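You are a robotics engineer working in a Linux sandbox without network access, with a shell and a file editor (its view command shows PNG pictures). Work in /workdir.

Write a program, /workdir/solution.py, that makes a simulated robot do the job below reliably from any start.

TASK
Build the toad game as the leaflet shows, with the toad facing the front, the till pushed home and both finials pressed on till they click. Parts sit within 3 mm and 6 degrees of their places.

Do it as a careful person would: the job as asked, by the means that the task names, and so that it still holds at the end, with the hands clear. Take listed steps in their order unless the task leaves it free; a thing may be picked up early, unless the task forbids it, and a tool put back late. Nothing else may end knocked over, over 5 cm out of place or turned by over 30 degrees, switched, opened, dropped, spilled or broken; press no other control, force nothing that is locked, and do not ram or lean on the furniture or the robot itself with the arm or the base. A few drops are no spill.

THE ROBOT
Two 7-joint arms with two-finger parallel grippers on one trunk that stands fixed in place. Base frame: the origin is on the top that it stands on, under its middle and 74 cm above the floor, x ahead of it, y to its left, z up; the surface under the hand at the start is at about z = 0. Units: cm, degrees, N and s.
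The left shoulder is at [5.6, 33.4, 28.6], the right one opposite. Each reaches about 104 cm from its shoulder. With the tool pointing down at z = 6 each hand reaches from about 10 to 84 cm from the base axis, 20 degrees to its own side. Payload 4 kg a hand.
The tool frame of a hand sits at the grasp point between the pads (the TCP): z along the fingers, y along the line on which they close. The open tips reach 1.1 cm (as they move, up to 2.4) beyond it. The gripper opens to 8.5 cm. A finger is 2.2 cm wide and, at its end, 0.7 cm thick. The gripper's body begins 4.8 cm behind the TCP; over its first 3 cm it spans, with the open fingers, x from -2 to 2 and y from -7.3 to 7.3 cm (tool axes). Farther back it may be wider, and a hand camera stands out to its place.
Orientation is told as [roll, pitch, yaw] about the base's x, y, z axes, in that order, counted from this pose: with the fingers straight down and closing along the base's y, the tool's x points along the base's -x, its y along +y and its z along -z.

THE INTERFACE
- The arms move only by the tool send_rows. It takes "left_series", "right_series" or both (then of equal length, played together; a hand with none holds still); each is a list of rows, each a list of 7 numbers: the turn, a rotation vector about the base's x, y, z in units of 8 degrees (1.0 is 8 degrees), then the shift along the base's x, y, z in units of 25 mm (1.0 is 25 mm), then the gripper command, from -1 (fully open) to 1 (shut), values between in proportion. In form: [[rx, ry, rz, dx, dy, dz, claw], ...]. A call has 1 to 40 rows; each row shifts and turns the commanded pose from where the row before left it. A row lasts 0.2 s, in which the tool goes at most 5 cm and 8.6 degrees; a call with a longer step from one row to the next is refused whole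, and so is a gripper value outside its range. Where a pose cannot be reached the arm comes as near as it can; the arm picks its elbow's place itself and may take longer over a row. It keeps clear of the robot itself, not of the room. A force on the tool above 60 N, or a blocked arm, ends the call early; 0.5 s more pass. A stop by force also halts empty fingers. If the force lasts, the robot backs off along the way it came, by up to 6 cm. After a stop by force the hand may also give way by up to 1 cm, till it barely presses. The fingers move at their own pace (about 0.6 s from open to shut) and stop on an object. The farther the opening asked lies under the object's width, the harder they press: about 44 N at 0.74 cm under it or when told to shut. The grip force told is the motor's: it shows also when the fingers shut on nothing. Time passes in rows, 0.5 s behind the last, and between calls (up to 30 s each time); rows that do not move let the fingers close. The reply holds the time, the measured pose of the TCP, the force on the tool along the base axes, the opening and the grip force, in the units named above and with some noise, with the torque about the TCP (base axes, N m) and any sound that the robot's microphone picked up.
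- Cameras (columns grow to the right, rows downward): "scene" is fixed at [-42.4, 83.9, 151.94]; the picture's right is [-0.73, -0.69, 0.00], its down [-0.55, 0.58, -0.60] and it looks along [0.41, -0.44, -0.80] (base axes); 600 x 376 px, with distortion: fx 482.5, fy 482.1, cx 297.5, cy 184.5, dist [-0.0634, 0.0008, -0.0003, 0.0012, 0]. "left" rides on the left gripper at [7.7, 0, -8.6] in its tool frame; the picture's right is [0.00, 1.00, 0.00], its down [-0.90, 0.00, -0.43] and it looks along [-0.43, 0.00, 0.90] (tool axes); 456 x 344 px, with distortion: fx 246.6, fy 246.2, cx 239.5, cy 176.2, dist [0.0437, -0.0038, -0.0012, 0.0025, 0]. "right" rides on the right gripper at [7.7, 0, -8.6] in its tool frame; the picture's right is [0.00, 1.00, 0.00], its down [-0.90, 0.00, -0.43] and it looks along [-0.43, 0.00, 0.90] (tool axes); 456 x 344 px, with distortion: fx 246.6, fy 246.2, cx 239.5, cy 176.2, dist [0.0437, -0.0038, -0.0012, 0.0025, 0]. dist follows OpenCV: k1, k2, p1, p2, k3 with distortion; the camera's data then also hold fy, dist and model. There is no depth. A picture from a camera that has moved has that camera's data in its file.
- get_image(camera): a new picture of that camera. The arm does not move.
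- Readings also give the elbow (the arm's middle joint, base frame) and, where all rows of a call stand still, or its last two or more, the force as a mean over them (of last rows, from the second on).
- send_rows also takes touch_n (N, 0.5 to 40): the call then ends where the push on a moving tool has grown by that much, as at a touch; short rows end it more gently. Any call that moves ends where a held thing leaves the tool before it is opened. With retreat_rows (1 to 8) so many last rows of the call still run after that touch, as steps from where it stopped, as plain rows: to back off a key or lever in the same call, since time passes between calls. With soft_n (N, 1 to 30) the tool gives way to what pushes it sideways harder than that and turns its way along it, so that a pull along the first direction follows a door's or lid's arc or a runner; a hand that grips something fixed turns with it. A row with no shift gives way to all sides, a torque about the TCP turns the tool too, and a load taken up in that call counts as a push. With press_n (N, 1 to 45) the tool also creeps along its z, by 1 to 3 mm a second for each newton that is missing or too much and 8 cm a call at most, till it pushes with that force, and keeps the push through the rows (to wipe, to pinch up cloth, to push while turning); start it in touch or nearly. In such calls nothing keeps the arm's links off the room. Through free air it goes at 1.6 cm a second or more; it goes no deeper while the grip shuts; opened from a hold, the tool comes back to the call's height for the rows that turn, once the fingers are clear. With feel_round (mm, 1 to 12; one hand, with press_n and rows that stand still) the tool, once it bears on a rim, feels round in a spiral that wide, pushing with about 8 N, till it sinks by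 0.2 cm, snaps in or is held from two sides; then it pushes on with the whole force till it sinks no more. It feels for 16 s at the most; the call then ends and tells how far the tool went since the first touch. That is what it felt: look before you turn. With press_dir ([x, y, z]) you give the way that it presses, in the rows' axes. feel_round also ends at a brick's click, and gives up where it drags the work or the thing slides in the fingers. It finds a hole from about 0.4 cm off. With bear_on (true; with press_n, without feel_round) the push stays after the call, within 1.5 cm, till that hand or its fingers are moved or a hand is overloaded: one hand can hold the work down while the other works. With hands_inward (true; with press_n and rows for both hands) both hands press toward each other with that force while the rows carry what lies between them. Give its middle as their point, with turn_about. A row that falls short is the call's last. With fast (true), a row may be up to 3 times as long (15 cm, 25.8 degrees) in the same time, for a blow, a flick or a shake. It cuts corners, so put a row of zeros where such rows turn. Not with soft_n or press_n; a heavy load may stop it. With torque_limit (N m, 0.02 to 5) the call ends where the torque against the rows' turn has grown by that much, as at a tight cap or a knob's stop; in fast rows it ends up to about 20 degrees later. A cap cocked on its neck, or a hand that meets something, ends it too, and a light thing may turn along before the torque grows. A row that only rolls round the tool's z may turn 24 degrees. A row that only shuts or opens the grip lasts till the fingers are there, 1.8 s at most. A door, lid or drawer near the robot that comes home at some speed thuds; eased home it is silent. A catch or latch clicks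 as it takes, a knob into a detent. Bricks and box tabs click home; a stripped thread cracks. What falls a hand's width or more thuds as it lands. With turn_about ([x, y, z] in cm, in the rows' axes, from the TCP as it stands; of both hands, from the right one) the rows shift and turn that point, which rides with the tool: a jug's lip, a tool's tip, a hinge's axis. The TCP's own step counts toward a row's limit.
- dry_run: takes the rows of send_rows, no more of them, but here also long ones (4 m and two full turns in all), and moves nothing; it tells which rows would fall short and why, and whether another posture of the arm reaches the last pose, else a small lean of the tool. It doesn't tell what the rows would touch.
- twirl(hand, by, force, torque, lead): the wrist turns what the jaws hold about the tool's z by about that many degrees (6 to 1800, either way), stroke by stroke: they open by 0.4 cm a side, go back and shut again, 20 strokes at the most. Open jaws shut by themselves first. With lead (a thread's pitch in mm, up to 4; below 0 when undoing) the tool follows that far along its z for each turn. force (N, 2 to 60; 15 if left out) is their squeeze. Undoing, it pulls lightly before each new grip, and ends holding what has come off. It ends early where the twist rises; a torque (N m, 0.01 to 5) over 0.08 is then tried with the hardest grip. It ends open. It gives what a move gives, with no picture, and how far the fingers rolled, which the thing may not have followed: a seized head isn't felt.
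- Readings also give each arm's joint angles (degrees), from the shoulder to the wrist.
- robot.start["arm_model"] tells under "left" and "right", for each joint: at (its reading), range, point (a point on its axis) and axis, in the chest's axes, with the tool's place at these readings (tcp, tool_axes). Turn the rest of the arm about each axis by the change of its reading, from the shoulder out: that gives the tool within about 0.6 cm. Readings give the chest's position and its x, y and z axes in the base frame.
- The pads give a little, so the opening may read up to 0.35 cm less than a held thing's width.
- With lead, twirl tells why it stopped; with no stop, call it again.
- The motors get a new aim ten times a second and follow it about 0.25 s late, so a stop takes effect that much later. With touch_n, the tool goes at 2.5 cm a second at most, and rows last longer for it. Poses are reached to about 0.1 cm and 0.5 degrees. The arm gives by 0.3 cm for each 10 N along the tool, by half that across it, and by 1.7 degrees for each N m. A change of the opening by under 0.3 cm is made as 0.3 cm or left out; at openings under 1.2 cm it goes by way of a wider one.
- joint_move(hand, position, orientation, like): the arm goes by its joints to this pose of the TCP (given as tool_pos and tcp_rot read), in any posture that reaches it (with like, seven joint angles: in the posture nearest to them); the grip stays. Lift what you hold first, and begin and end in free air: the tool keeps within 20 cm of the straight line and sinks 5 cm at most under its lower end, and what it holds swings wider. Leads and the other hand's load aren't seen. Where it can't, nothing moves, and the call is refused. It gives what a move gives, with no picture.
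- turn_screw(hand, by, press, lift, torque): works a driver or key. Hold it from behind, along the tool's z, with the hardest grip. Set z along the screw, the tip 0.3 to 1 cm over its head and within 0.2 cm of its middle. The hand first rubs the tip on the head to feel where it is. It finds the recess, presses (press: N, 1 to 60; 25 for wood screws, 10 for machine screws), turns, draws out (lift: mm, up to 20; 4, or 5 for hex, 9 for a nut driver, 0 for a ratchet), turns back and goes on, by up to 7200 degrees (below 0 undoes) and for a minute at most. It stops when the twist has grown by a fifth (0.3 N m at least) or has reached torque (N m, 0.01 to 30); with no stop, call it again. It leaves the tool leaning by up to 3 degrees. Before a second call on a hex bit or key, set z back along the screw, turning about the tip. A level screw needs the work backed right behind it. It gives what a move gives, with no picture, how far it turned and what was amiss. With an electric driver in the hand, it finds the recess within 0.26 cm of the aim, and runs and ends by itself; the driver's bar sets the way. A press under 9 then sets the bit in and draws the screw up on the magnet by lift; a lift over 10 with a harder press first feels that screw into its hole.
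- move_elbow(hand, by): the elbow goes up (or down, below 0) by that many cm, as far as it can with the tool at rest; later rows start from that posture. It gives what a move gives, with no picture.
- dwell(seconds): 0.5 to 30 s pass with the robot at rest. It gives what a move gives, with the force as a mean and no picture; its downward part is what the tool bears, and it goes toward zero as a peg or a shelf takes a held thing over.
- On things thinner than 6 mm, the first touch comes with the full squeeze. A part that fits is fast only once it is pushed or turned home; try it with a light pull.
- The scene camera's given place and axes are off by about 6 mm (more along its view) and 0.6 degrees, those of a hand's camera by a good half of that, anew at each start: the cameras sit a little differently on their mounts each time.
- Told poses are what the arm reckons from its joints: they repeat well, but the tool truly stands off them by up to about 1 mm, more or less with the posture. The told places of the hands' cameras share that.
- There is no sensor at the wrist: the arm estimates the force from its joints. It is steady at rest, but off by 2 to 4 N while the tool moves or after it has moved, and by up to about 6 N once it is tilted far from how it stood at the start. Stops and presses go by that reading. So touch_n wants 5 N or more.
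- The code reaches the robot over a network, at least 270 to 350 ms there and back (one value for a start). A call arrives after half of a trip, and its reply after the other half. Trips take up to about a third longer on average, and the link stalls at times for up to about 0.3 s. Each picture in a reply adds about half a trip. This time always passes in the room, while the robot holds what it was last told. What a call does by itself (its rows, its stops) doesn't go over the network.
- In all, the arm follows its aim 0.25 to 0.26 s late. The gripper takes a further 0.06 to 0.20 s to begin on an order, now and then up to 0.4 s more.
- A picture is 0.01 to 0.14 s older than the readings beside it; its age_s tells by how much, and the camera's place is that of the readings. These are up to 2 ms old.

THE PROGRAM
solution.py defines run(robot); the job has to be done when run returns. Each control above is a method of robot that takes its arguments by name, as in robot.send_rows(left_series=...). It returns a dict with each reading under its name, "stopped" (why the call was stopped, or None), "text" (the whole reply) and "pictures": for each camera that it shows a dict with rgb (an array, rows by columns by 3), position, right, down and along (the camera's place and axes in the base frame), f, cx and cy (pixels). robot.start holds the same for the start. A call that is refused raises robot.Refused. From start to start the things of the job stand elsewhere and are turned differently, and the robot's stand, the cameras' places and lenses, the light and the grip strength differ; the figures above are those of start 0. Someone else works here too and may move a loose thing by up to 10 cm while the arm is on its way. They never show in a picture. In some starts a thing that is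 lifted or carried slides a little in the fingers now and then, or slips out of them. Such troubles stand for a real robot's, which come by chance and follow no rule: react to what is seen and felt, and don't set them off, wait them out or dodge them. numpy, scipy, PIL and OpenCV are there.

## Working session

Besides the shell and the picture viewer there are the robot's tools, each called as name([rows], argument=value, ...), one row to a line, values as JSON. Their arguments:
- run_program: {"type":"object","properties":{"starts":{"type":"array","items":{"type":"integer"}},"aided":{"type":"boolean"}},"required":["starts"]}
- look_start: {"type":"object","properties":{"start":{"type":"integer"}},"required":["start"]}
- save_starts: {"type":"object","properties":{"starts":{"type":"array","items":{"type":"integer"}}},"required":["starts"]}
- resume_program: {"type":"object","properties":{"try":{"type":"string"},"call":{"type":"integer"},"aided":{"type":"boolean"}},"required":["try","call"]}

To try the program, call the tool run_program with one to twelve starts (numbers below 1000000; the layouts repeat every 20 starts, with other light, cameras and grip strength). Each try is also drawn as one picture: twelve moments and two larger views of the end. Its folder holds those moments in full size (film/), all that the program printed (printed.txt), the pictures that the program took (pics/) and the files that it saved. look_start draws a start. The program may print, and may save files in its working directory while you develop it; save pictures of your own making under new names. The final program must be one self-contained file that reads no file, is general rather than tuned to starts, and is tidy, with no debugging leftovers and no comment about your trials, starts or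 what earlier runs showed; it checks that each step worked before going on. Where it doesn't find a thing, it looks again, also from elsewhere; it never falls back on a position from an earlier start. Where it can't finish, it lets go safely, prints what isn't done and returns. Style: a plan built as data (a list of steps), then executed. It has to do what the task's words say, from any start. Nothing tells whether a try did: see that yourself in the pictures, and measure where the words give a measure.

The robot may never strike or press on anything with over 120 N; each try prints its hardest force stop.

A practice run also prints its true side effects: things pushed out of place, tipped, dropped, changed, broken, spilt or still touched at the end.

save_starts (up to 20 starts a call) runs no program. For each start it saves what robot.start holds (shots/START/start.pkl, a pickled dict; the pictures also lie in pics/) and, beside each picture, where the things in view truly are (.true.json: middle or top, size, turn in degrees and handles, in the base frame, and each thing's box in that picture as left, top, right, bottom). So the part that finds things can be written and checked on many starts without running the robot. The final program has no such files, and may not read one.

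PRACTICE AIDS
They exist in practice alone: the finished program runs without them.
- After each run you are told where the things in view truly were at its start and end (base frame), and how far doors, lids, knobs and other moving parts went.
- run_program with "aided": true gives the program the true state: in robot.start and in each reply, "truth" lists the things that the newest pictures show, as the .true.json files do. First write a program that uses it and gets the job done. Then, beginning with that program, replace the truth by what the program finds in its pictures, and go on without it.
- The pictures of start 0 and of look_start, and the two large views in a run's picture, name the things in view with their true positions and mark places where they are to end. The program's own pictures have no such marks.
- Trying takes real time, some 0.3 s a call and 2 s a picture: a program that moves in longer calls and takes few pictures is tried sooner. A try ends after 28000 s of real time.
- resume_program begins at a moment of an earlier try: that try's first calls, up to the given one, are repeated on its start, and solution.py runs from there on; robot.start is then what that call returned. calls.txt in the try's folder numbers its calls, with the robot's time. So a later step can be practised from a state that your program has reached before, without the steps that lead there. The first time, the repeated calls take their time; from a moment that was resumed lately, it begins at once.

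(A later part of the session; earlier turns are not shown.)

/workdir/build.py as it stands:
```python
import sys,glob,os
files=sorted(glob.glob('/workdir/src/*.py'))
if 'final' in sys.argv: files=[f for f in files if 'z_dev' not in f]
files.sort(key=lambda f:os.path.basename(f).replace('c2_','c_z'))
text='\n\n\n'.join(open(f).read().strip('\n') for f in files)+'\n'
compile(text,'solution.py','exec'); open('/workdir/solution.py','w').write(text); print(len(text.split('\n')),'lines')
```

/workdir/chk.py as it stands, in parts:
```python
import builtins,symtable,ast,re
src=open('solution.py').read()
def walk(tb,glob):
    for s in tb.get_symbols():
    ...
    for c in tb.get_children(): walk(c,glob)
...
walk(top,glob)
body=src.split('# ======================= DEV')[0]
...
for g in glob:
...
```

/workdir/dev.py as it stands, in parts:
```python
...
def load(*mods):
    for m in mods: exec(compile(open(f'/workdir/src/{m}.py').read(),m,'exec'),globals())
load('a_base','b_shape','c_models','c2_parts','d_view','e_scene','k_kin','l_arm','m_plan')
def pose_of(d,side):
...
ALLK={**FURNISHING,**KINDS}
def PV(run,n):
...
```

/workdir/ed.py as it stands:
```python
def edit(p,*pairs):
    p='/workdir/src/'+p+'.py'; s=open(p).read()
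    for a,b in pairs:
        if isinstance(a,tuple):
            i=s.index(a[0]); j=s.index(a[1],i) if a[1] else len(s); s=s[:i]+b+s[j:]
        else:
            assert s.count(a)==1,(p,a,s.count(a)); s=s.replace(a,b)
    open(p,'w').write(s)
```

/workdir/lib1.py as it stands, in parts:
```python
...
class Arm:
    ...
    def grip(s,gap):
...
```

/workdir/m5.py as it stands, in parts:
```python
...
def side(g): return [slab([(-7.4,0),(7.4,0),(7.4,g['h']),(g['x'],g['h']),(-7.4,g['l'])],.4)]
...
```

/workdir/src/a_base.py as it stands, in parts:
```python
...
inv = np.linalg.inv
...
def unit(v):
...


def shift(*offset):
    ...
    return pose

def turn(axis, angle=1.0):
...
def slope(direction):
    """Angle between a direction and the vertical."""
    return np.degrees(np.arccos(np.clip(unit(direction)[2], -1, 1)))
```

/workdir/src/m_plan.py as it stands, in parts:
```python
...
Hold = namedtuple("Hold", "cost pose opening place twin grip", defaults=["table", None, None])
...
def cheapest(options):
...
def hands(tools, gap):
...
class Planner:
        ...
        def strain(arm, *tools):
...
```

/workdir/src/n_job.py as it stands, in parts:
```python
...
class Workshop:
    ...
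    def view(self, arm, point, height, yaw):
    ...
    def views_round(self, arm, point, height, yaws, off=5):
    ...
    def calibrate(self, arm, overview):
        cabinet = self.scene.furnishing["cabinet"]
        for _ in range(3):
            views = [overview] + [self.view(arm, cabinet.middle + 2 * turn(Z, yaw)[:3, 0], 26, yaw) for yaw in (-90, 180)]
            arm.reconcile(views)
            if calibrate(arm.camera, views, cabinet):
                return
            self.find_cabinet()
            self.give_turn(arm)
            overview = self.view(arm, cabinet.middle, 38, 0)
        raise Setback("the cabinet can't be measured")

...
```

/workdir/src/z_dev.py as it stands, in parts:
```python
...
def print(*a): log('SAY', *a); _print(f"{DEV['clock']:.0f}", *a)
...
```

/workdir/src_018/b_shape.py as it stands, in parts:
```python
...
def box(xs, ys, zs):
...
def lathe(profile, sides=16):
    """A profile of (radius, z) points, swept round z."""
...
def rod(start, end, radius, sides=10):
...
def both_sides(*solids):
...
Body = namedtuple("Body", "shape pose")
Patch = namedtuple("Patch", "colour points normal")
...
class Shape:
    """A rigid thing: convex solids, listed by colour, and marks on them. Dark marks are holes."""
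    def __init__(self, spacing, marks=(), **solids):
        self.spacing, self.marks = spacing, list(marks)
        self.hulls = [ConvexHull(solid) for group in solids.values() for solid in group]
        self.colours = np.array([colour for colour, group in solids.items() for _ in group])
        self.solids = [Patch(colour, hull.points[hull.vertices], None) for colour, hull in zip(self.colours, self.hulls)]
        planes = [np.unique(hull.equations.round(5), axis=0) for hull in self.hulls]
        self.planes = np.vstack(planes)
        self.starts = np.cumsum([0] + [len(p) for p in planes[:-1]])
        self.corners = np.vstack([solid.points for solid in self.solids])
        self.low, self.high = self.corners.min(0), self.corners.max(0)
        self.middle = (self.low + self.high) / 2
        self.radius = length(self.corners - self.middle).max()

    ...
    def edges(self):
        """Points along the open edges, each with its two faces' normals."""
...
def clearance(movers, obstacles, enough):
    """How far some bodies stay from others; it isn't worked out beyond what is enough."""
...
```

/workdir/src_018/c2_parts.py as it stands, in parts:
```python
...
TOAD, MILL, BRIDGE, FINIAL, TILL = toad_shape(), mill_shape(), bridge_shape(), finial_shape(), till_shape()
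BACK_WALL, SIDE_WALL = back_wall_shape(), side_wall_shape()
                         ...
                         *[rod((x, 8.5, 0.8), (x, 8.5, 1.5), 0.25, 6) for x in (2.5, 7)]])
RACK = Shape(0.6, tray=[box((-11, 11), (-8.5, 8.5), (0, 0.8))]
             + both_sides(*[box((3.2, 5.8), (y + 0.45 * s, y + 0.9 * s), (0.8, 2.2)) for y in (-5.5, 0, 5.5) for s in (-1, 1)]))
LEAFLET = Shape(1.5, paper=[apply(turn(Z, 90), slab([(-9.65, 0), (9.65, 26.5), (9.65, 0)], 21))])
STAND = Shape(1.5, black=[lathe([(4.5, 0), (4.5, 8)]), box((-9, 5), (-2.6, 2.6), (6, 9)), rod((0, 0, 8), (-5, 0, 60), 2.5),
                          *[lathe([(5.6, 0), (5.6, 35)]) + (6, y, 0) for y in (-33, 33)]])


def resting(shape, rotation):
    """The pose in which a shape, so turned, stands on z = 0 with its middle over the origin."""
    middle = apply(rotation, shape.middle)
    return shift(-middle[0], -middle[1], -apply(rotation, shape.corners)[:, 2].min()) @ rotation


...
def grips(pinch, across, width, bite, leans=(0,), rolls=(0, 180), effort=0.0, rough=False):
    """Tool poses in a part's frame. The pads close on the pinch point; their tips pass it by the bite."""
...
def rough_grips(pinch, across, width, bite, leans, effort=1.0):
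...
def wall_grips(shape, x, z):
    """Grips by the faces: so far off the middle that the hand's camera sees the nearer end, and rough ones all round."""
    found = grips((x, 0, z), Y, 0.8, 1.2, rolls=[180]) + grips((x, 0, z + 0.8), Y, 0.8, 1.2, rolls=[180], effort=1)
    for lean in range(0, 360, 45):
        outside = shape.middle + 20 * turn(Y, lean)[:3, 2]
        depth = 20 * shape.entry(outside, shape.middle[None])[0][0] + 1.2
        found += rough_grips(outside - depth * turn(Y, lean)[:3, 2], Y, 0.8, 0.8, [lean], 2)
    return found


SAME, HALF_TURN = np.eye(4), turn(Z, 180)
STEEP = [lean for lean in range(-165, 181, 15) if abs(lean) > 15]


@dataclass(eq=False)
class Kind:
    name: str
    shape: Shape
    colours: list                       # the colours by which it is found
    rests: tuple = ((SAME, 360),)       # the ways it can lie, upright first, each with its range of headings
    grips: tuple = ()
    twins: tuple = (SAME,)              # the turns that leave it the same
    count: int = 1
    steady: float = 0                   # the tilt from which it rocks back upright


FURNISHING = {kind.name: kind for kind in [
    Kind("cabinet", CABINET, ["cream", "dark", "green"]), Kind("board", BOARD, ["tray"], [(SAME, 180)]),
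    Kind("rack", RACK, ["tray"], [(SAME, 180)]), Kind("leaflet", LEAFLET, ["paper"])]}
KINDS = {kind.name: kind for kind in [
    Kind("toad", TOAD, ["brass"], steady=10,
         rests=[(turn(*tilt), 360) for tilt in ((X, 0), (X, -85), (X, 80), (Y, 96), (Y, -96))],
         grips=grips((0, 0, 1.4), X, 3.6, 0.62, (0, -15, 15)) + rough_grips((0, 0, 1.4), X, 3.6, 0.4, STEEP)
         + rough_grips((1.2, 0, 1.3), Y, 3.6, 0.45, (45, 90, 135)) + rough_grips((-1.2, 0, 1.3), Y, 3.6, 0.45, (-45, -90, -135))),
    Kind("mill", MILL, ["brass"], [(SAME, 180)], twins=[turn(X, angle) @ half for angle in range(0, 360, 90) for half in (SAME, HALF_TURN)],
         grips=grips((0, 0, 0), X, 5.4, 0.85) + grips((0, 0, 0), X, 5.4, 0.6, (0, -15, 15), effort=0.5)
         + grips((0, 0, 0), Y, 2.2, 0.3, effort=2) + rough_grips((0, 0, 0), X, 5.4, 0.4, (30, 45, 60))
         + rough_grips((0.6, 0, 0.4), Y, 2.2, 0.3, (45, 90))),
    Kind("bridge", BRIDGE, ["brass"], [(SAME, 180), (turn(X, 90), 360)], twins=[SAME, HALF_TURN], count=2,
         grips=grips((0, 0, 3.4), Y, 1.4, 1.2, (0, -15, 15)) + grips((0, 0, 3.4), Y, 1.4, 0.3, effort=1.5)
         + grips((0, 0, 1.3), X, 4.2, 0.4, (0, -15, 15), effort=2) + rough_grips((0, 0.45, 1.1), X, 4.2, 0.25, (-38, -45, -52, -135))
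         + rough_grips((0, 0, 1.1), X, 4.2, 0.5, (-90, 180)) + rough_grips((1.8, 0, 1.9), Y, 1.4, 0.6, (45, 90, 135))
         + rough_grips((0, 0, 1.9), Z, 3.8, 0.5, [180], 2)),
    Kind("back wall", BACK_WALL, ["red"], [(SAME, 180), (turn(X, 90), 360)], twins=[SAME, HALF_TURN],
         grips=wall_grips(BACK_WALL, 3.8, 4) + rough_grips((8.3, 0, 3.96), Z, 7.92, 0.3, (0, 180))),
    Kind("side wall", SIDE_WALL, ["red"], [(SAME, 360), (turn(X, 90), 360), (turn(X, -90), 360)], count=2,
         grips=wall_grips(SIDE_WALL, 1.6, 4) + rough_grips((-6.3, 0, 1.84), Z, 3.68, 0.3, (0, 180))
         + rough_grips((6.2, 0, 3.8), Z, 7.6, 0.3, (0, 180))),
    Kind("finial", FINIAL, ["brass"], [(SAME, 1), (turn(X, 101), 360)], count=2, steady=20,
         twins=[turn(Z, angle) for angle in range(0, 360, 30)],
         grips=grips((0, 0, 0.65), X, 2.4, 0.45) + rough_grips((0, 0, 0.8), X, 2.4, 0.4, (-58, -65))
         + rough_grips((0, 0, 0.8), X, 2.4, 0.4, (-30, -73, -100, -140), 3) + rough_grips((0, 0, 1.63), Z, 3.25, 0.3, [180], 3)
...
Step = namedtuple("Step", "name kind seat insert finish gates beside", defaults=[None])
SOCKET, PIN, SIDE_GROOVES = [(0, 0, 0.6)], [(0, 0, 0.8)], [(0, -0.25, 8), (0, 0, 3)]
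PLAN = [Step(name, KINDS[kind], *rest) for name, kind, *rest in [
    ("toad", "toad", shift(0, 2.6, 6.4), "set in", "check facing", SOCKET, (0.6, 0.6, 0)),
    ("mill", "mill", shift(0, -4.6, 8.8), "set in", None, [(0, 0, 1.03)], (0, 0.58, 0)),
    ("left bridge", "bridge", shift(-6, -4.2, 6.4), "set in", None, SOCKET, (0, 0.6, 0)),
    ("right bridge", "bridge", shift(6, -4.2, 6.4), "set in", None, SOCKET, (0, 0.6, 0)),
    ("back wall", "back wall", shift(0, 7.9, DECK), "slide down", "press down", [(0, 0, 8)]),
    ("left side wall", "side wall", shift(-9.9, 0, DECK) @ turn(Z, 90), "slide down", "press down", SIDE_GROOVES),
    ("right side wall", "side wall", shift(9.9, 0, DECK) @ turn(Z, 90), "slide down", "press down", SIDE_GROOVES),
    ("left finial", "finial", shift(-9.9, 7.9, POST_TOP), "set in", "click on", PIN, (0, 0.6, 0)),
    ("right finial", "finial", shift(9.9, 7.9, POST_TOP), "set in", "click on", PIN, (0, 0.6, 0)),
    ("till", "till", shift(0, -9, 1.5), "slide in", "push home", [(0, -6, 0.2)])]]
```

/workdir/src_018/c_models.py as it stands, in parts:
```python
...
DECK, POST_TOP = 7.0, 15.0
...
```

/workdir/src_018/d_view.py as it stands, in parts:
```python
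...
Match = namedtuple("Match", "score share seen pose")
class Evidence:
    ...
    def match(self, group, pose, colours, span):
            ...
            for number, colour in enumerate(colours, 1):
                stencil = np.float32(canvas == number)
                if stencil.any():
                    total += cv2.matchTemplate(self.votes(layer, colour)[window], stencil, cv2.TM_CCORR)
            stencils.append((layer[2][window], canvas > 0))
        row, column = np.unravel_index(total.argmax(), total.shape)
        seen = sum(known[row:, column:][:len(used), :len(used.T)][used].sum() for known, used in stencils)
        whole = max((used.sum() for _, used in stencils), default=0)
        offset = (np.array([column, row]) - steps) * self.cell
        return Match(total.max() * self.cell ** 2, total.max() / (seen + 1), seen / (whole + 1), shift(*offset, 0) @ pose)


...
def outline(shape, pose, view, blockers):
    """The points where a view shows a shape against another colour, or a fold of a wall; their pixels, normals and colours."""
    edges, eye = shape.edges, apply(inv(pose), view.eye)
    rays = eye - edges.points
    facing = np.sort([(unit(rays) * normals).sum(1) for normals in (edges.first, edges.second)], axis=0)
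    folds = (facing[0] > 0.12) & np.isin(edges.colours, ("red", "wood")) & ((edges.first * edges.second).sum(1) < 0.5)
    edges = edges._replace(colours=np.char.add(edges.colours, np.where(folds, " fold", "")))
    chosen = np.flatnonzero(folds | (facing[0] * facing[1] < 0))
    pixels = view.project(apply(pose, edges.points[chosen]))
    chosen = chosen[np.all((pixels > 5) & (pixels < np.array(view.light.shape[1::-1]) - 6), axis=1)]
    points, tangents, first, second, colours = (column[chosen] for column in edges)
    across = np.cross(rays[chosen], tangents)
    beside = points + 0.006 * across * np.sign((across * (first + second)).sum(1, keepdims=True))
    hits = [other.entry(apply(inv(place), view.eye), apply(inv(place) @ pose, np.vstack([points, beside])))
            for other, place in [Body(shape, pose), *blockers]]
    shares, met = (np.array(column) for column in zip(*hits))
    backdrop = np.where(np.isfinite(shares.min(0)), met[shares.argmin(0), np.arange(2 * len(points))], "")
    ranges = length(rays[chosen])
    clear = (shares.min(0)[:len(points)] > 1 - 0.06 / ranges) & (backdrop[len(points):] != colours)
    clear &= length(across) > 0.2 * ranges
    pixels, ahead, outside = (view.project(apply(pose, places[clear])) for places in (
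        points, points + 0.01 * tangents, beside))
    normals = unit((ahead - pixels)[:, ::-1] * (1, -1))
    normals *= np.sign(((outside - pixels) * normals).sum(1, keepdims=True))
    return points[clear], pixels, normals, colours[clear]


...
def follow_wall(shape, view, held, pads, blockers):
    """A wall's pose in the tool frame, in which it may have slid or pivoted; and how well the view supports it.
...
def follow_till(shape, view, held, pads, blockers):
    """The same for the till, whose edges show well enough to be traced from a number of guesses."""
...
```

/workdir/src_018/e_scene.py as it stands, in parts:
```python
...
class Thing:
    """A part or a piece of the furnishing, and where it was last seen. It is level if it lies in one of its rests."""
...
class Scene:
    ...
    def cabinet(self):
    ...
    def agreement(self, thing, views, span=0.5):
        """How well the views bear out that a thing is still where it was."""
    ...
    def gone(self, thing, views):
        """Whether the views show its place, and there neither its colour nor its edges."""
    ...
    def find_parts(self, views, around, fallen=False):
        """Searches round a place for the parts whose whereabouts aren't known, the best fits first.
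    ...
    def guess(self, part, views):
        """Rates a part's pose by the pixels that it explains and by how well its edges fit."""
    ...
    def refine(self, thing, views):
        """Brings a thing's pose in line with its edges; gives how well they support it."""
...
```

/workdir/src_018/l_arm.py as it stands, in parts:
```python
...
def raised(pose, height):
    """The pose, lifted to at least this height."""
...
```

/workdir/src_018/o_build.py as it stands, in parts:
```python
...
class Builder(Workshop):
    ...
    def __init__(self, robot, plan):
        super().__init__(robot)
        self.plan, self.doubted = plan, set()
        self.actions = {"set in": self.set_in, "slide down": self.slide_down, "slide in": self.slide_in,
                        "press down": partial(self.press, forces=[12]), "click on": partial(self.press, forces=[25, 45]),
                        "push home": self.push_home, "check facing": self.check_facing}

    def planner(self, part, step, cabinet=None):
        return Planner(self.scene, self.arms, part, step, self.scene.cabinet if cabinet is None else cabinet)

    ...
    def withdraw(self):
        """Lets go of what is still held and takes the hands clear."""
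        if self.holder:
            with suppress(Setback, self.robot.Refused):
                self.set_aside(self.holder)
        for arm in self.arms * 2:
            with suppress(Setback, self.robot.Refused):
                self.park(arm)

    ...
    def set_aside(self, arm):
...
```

```bash
cd /workdir && export OMP_NUM_THREADS=1 && python - <<'EOF'
import pickle,numpy as np
from dev import *
old={n:[(g.tool.copy(),g.width,g.effort,g.rough) for g in k.grips] for n,k in KINDS.items()}
pickle.dump((old,{n:(k.rests,k.twins,k.count,k.steady,k.colours) for n,k in KINDS.items()}),open('tmp/kinds.pkl','wb'))
from ed import edit
edit('b_shape',('''        self.solids = [Patch(colour, hull.points[hull.vertices], None) for colour, hull in zip(self.colours, self.hulls)]''',
'''        self.solids = [Patch(colour, hull.points[hull.vertices], None)
                       for colour, hull in zip(self.colours, self.hulls)]'''))
edit('c2_parts',
(('RACK = Shape','LEAFLET ='),'''RACK = Shape(0.6, tray=[box((-11, 11), (-8.5, 8.5), (0, 0.8)),
                        *both_sides(*[box((3.2, 5.8), (y + 0.45 * side, y + 0.9 * side), (0.8, 2.2))
                                      for y in (-5.5, 0, 5.5) for side in (-1, 1)])])
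'''),
(('STAND = Shape','\n\ndef resting'),'''STAND = Shape(1.5, black=[lathe([(4.5, 0), (4.5, 8)]), box((-9, 5), (-2.6, 2.6), (6, 9)),
                          rod((0, 0, 8), (-5, 0, 60), 2.5),
                          *[lathe([(5.6, 0), (5.6, 35)]) + (6, y, 0) for y in (-33, 33)]])
'''),
('"""Grips by the faces: so far off the middle that the hand\'s camera sees the nearer end, and rough ones all round."""',
 '"""Grips by the faces: off the middle, so that the hand\'s camera sees the nearer end; and rough ones all round."""'),
(('SAME, HALF_TURN = np.eye(4)','@dataclass'),'''STEEP = [lean for lean in range(-165, 181, 15) if abs(lean) > 15]
TOAD_GRIPS = [
    *grips((0, 0, 1.4), X, 3.6, 0.62, (0, -15, 15)),
    *rough_grips((0, 0, 1.4), X, 3.6, 0.4, STEEP),
    *rough_grips((1.2, 0, 1.3), Y, 3.6, 0.45, (45, 90, 135)),
    *rough_grips((-1.2, 0, 1.3), Y, 3.6, 0.45, (-45, -90, -135))]
MILL_GRIPS = [
    *grips((0, 0, 0), X, 5.4, 0.85),
    *grips((0, 0, 0), X, 5.4, 0.6, (0, -15, 15), effort=0.5),
    *grips((0, 0, 0), Y, 2.2, 0.3, effort=2),
    *rough_grips((0, 0, 0), X, 5.4, 0.4, (30, 45, 60)),
    *rough_grips((0.6, 0, 0.4), Y, 2.2, 0.3, (45, 90))]
BRIDGE_GRIPS = [
    *grips((0, 0, 3.4), Y, 1.4, 1.2, (0, -15, 15)),
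    *grips((0, 0, 3.4), Y, 1.4, 0.3, effort=1.5),
    *grips((0, 0, 1.3), X, 4.2, 0.4, (0, -15, 15), effort=2),
    *rough_grips((0, 0.45, 1.1), X, 4.2, 0.25, (-38, -45, -52, -135)),
    *rough_grips((0, 0, 1.1), X, 4.2, 0.5, (-90, 180)),
    *rough_grips((1.8, 0, 1.9), Y, 1.4, 0.6, (45, 90, 135)),
    *rough_grips((0, 0, 1.9), Z, 3.8, 0.5, [180], effort=2)]
BACK_WALL_GRIPS = [
    *wall_grips(BACK_WALL, 3.8, 4),
    *rough_grips((8.3, 0, 3.96), Z, 7.92, 0.3, (0, 180))]
SIDE_WALL_GRIPS = [
    *wall_grips(SIDE_WALL, 1.6, 4),
    *rough_grips((-6.3, 0, 1.84), Z, 3.68, 0.3, (0, 180)),
    *rough_grips((6.2, 0, 3.8), Z, 7.6, 0.3, (0, 180))]
FINIAL_GRIPS = [
    *grips((0, 0, 0.65), X, 2.4, 0.45),
    *rough_grips((0, 0, 0.8), X, 2.4, 0.4, (-58, -65)),
    *rough_grips((0, 0, 0.8), X, 2.4, 0.4, (-30, -73, -100, -140), effort=3),
    *rough_grips((0, 0, 1.63), Z, 3.25, 0.3, [180], effort=3),
    *rough_grips((0, 1, 0.55), Z, 1.1, 0.2, [180], effort=3)]
TILL_GRIPS = [
    *grips((0, -2.3, 1.5), X, 1.6, 0.65, (0, -8, 12), rolls=[0]),
    *rough_grips((0, 3, 2), X, 3.7, 0.5, range(-30, 31, 15)),
    *rough_grips((0, -1.9, 1.5), X, 1.6, 0.4, (0, 45, 90, 135, 180), effort=2),
    *rough_grips((0, -1.9, 1.5), Z, 1.2, 0.4, (-45, 0, 45), effort=2),
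    *rough_grips((3.4, 2.7, 1.3), Y, 6.6, 0.3, (0, 45, 90, 180), effort=3),
    *rough_grips((-3.4, 2.7, 1.3), Y, 6.6, 0.3, (0, -45, -90, 180), effort=3)]


'''),
(('KINDS = {kind.name','# seat: '),'''KINDS = {kind.name: kind for kind in [
    Kind("toad", TOAD, ["brass"], [(turn(*tilt), 360) for tilt in ((X, 0), (X, -85), (X, 80), (Y, 96), (Y, -96))],
         TOAD_GRIPS, steady=10),
    Kind("mill", MILL, ["brass"], [(SAME, 180)], MILL_GRIPS,
         twins=[turn(X, angle) @ half for angle in range(0, 360, 90) for half in (SAME, HALF_TURN)]),
    Kind("bridge", BRIDGE, ["brass"], [(SAME, 180), (turn(X, 90), 360)], BRIDGE_GRIPS, [SAME, HALF_TURN], count=2),
    Kind("back wall", BACK_WALL, ["red"], [(SAME, 180), (turn(X, 90), 360)], BACK_WALL_GRIPS, [SAME, HALF_TURN]),
    Kind("side wall", SIDE_WALL, ["red"], [(turn(X, tilt), 360) for tilt in (0, 90, -90)], SIDE_WALL_GRIPS, count=2),
    Kind("finial", FINIAL, ["brass"], [(SAME, 1), (turn(X, 101), 360)], FINIAL_GRIPS,
         twins=[turn(Z, angle) for angle in range(0, 360, 30)], count=2, steady=20),
    Kind("till", TILL, ["red", "brass"], [(turn(X, tilt), 360) for tilt in (0, -90, 173.5)], TILL_GRIPS)]}


# ---------------------------------------------------------------------------
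# The plan, in the leaflet's order
# ---------------------------------------------------------------------------

'''),
(('SOCKET, PIN, SIDE_GROOVES',None),'''SOCKET, PIN, SIDE_GROOVES = [(0, 0, 0.6)], [(0, 0, 0.8)], [(0, -0.25, 8), (0, 0, 3)]
LENGTHWISE = turn(Z, 90)
PLAN = [
    Step("toad", KINDS["toad"], shift(0, 2.6, 6.4), "set in", "check facing", SOCKET, (0.6, 0.6, 0)),
    Step("mill", KINDS["mill"], shift(0, -4.6, 8.8), "set in", None, [(0, 0, 1.03)], (0, 0.58, 0)),
    Step("left bridge", KINDS["bridge"], shift(-6, -4.2, 6.4), "set in", None, SOCKET, (0, 0.6, 0)),
    Step("right bridge", KINDS["bridge"], shift(6, -4.2, 6.4), "set in", None, SOCKET, (0, 0.6, 0)),
    Step("back wall", KINDS["back wall"], shift(0, 7.9, DECK), "slide down", "press down", [(0, 0, 8)]),
    Step("left wall", KINDS["side wall"], shift(-9.9, 0, DECK) @ LENGTHWISE, "slide down", "press down", SIDE_GROOVES),
    Step("right wall", KINDS["side wall"], shift(9.9, 0, DECK) @ LENGTHWISE, "slide down", "press down", SIDE_GROOVES),
    Step("left finial", KINDS["finial"], shift(-9.9, 7.9, POST_TOP), "set in", "click on", PIN, (0, 0.6, 0)),
    Step("right finial", KINDS["finial"], shift(9.9, 7.9, POST_TOP), "set in", "click on", PIN, (0, 0.6, 0)),
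    Step("till", KINDS["till"], shift(0, -9, 1.5), "slide in", "push home", [(0, -6, 0.2)])]
'''))
edit('a_base',('''    return np.degrees(np.arccos(np.clip(unit(direction)[2], -1, 1)))
''','''    return np.degrees(np.arccos(np.clip(unit(direction)[2], -1, 1)))


SAME, HALF_TURN = np.eye(4), turn(Z, 180)
'''))
edit('d_view',
('"""The points where a view shows a shape against another colour, or a fold of a wall; their pixels, normals and colours."""',
 '"""Points where a view shows a shape against another colour, or a fold of it; their pixels, normals and colours."""'.replace('; their pixels, normals and colours','; with pixels, normals, colours')),
('''    folds = (facing[0] > 0.12) & np.isin(edges.colours, ("red", "wood")) & ((edges.first * edges.second).sum(1) < 0.5)
''','''    sharp = (edges.first * edges.second).sum(1) < 0.5
    folds = sharp & (facing[0] > 0.12) & np.isin(edges.colours, ("red", "wood"))
'''))
EOF
awk 'length>120 {print FILENAME": "FNR": "$0}' src/[a-o]*.py
```

```text
src/d_view.py: 192:         return Match(total.max() * self.cell ** 2, total.max() / (seen + 1), seen / (whole + 1), shift(*offset, 0) @ pose)
src/d_view.py: 327:     for spans in (np.s_[-0.2:0.21:0.1, -0.4:2.6:0.1, -12:12.1:0.5], np.s_[-0.12:0.13:0.03, -0.15:0.16:0.025, -0.75:0.8:0.125]):
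src/m_plan.py: 73:         key = (work.__name__, *(item.round(2).tobytes() if isinstance(item, np.ndarray) else item for item in arguments))
src/m_plan.py: 159:         return cheapest(Hold(arm.strain(tool) - 10 * clearance(hands([tool], opening), self.obstacles, 1), pose, opening)
src/n_job.py: 32:             movers = [Body(shape, raised(tool, height) @ place) for tool in path[::2] + path[-1:] for shape, place in load]
src/n_job.py: 55:         """Takes an arm by its joints to an easy posture over a goal; if there is no way there, to one nearer its side."""
src/n_job.py: 100:         overviews = {self.right: self.view(self.right, (34, -22), 42, 0), self.left: self.view(self.left, (34, 28), 42, 0)}
src/n_job.py: 116:             views = [overview] + [self.view(arm, cabinet.middle + 2 * turn(Z, yaw)[:3, 0], 26, yaw) for yaw in (-90, 180)]
src/o_build.py: 11:                         "press down": partial(self.press, forces=[12]), "click on": partial(self.press, forces=[25, 45]),
src/o_build.py: 22:         return [step for step in self.plan if step.name not in self.scene.fitted or not self.scene.fitted[step.name].fast]
src/o_build.py: 323:         wriggles = [shift(width * np.sin(a), width * np.cos(a), 0) @ turn(Z, 3.5 * width * np.sin(1.4 * a)) for a in angles]
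```

```bash
cd /workdir && export OMP_NUM_THREADS=1 && python - <<'EOF'
from ed import edit
edit('d_view',
('''        offset = (np.array([column, row]) - steps) * self.cell
        return Match(total.max() * self.cell ** 2, total.max() / (seen + 1), seen / (whole + 1), shift(*offset, 0) @ pose)
''','''        slid = shift(*(np.array([column, row]) - steps) * self.cell, 0) @ pose
        return Match(total.max() * self.cell ** 2, total.max() / (seen + 1), seen / (whole + 1), slid)
'''),
('''    for spans in (np.s_[-0.2:0.21:0.1, -0.4:2.6:0.1, -12:12.1:0.5], np.s_[-0.12:0.13:0.03, -0.15:0.16:0.025, -0.75:0.8:0.125]):
''','''    for spans in (np.s_[-0.2:0.21:0.1, -0.4:2.6:0.1, -12:12.1:0.5],
                  np.s_[-0.12:0.13:0.03, -0.15:0.16:0.025, -0.75:0.8:0.125]):
'''))
edit('m_plan',
('''        key = (work.__name__, *(item.round(2).tobytes() if isinstance(item, np.ndarray) else item for item in arguments))
''','''        key = work.__name__, *(item.round(2).tobytes() if isinstance(item, np.ndarray) else item for item in arguments)
'''),
('''        return cheapest(Hold(arm.strain(tool) - 10 * clearance(hands([tool], opening), self.obstacles, 1), pose, opening)
                        for pose in poses for tool in [pose @ grip.tool])
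''','''        costs = [arm.strain(pose @ grip.tool) - 10 * clearance(hands([pose @ grip.tool], opening), self.obstacles, 1)
                 for pose in poses]
        return cheapest(Hold(cost, pose, opening) for cost, pose in zip(costs, poses))
'''))
edit('n_job',
('''            movers = [Body(shape, raised(tool, height) @ place) for tool in path[::2] + path[-1:] for shape, place in load]
''','''            tools = [raised(tool, height) for tool in path[::2] + path[-1:]]
            movers = [Body(shape, tool @ place) for tool in tools for shape, place in load]
'''),
('Takes an arm by its joints to an easy posture over a goal; if there is no way there, to one nearer its side.','Takes an arm by its joints to an easy posture over a goal; failing that, by way of one nearer its side.'),
('''        overviews = {self.right: self.view(self.right, (34, -22), 42, 0), self.left: self.view(self.left, (34, 28), 42, 0)}
''','''        overviews = {arm: self.view(arm, (34, y), 42, 0) for arm, y in ((self.right, -22), (self.left, 28))}
'''),
('''            views = [overview] + [self.view(arm, cabinet.middle + 2 * turn(Z, yaw)[:3, 0], 26, yaw) for yaw in (-90, 180)]
''','''            views = [overview, *self.views_round(arm, cabinet.middle, 26, (-90, 180), off=-2)]
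'''))
edit('o_build',
(('        self.actions = {','    def planner'),'''        self.actions = {
            "set in": self.set_in, "slide down": self.slide_down, "slide in": self.slide_in,
            "check facing": self.check_facing, "press down": partial(self.press, forces=[12]),
            "click on": partial(self.press, forces=[25, 45]), "push home": self.push_home}

'''),
('''        return [step for step in self.plan if step.name not in self.scene.fitted or not self.scene.fitted[step.name].fast]
''','''        fitted = self.scene.fitted
        return [step for step in self.plan if step.name not in fitted or not fitted[step.name].fast]
'''),
('''        wriggles = [shift(width * np.sin(a), width * np.cos(a), 0) @ turn(Z, 3.5 * width * np.sin(1.4 * a)) for a in angles]
''','''        wriggles = [shift(width * np.sin(angle), width * np.cos(angle), 0) @ turn(Z, 3.5 * width * np.sin(1.4 * angle))
                    for angle in angles]
'''),
('''        if self.holder:
            with suppress(Setback, self.robot.Refused):
                self.set_aside(self.holder)
''','''        for _ in range(3):
            with suppress(Setback, self.robot.Refused):
                if self.holder:
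                    self.set_aside(self.holder)
'''))
import pickle
from dev import *
old,meta=pickle.load(open('tmp/kinds.pkl','rb'))
for n,k in KINDS.items():
    assert len(old[n])==len(k.grips) and all(np.allclose(o[0],g.tool) and o[1:]==(g.width,g.effort,g.rough) for o,g in zip(old[n],k.grips)),n
    r,t,c,s,col=meta[n]; assert all(np.allclose(a[0],b[0]) and a[1]==b[1] for a,b in zip(r,k.rests)) and len(r)==len(k.rests) and np.allclose(t,k.twins) and (c,s,col)==(k.count,k.steady,k.colours),n
# fuzz: things out of view etc.
import warnings; warnings.simplefilter('error')
v=PV('018_start68',50); sc=v.scene; rng=np.random.default_rng(0)
import traceback
for i in range(150):
    k=list(ALLK.values())[i%11]; T=shift(rng.normal(size=3)*(40,40,15)+(30,20,5))@turn(rng.normal(size=3),100); t=Thing(k,T,bool(i%2))
    if i%5==0: t.pose=shift(v.eye+rng.normal(size=3)*2)
    for name,f in dict(refine=lambda:sc.refine(t,[v,v][:1+i%2]),agree=lambda:sc.agreement(t,[v]),gone=lambda:sc.gone(t,[v]),guess=lambda:sc.guess(t,[v]),
        fw=lambda:follow_wall(BACK_WALL,v,inv(v.tool)@T,Z,[]),ft=lambda:i<12 and follow_till(TILL,v,inv(v.tool)@T,Z,[])).items():
        try: f()
        except Exception: print(i,name,traceback.format_exc()[-300:])
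sc.loose=[]
for p in (100,100,0),(30,20,0),(-40,0,0): sc.find_parts([v],np.array(p,float),True); print([x.kind.name for x in sc.loose])
EOF
awk 'length>120 {print FILENAME": "FNR": "$0}' src/[a-o]*.py
```

```text
[]
['side wall', 'side wall']
['side wall', 'side wall']Exception ignored in: <_io.FileIO name='/workdir/runs/018_start68/v050.pkl' mode='rb' closefd=True>
Traceback (most recent call last):
  File "/workdir/dev.py", line 69, in PV
    d=pickle.load(open(f'/workdir/runs/{run}/v{n:03d}.pkl','rb'))
ResourceWarning: unclosed file <_io.BufferedReader name='/workdir/runs/018_start68/v050.pkl'>
```

```bash
cd /workdir && export OMP_NUM_THREADS=1 && python - <<'EOF'
from ed import edit
edit('z_dev',("DROP_TEST = [['bridge', 'mill', 'finial'], ['back wall', 'side wall']]","DROP_TEST = []"),
("            d = getattr(s.r, n)(**k); DEV","            if n == 'joint_move': log('try JM', k['hand'], fmt(k['position'], 0))\n            d = getattr(s.r, n)(**k); DEV"))
EOF
python build.py && python chk.py | grep -v unused; cp -r src src_019
```

```text
2418 lines
```

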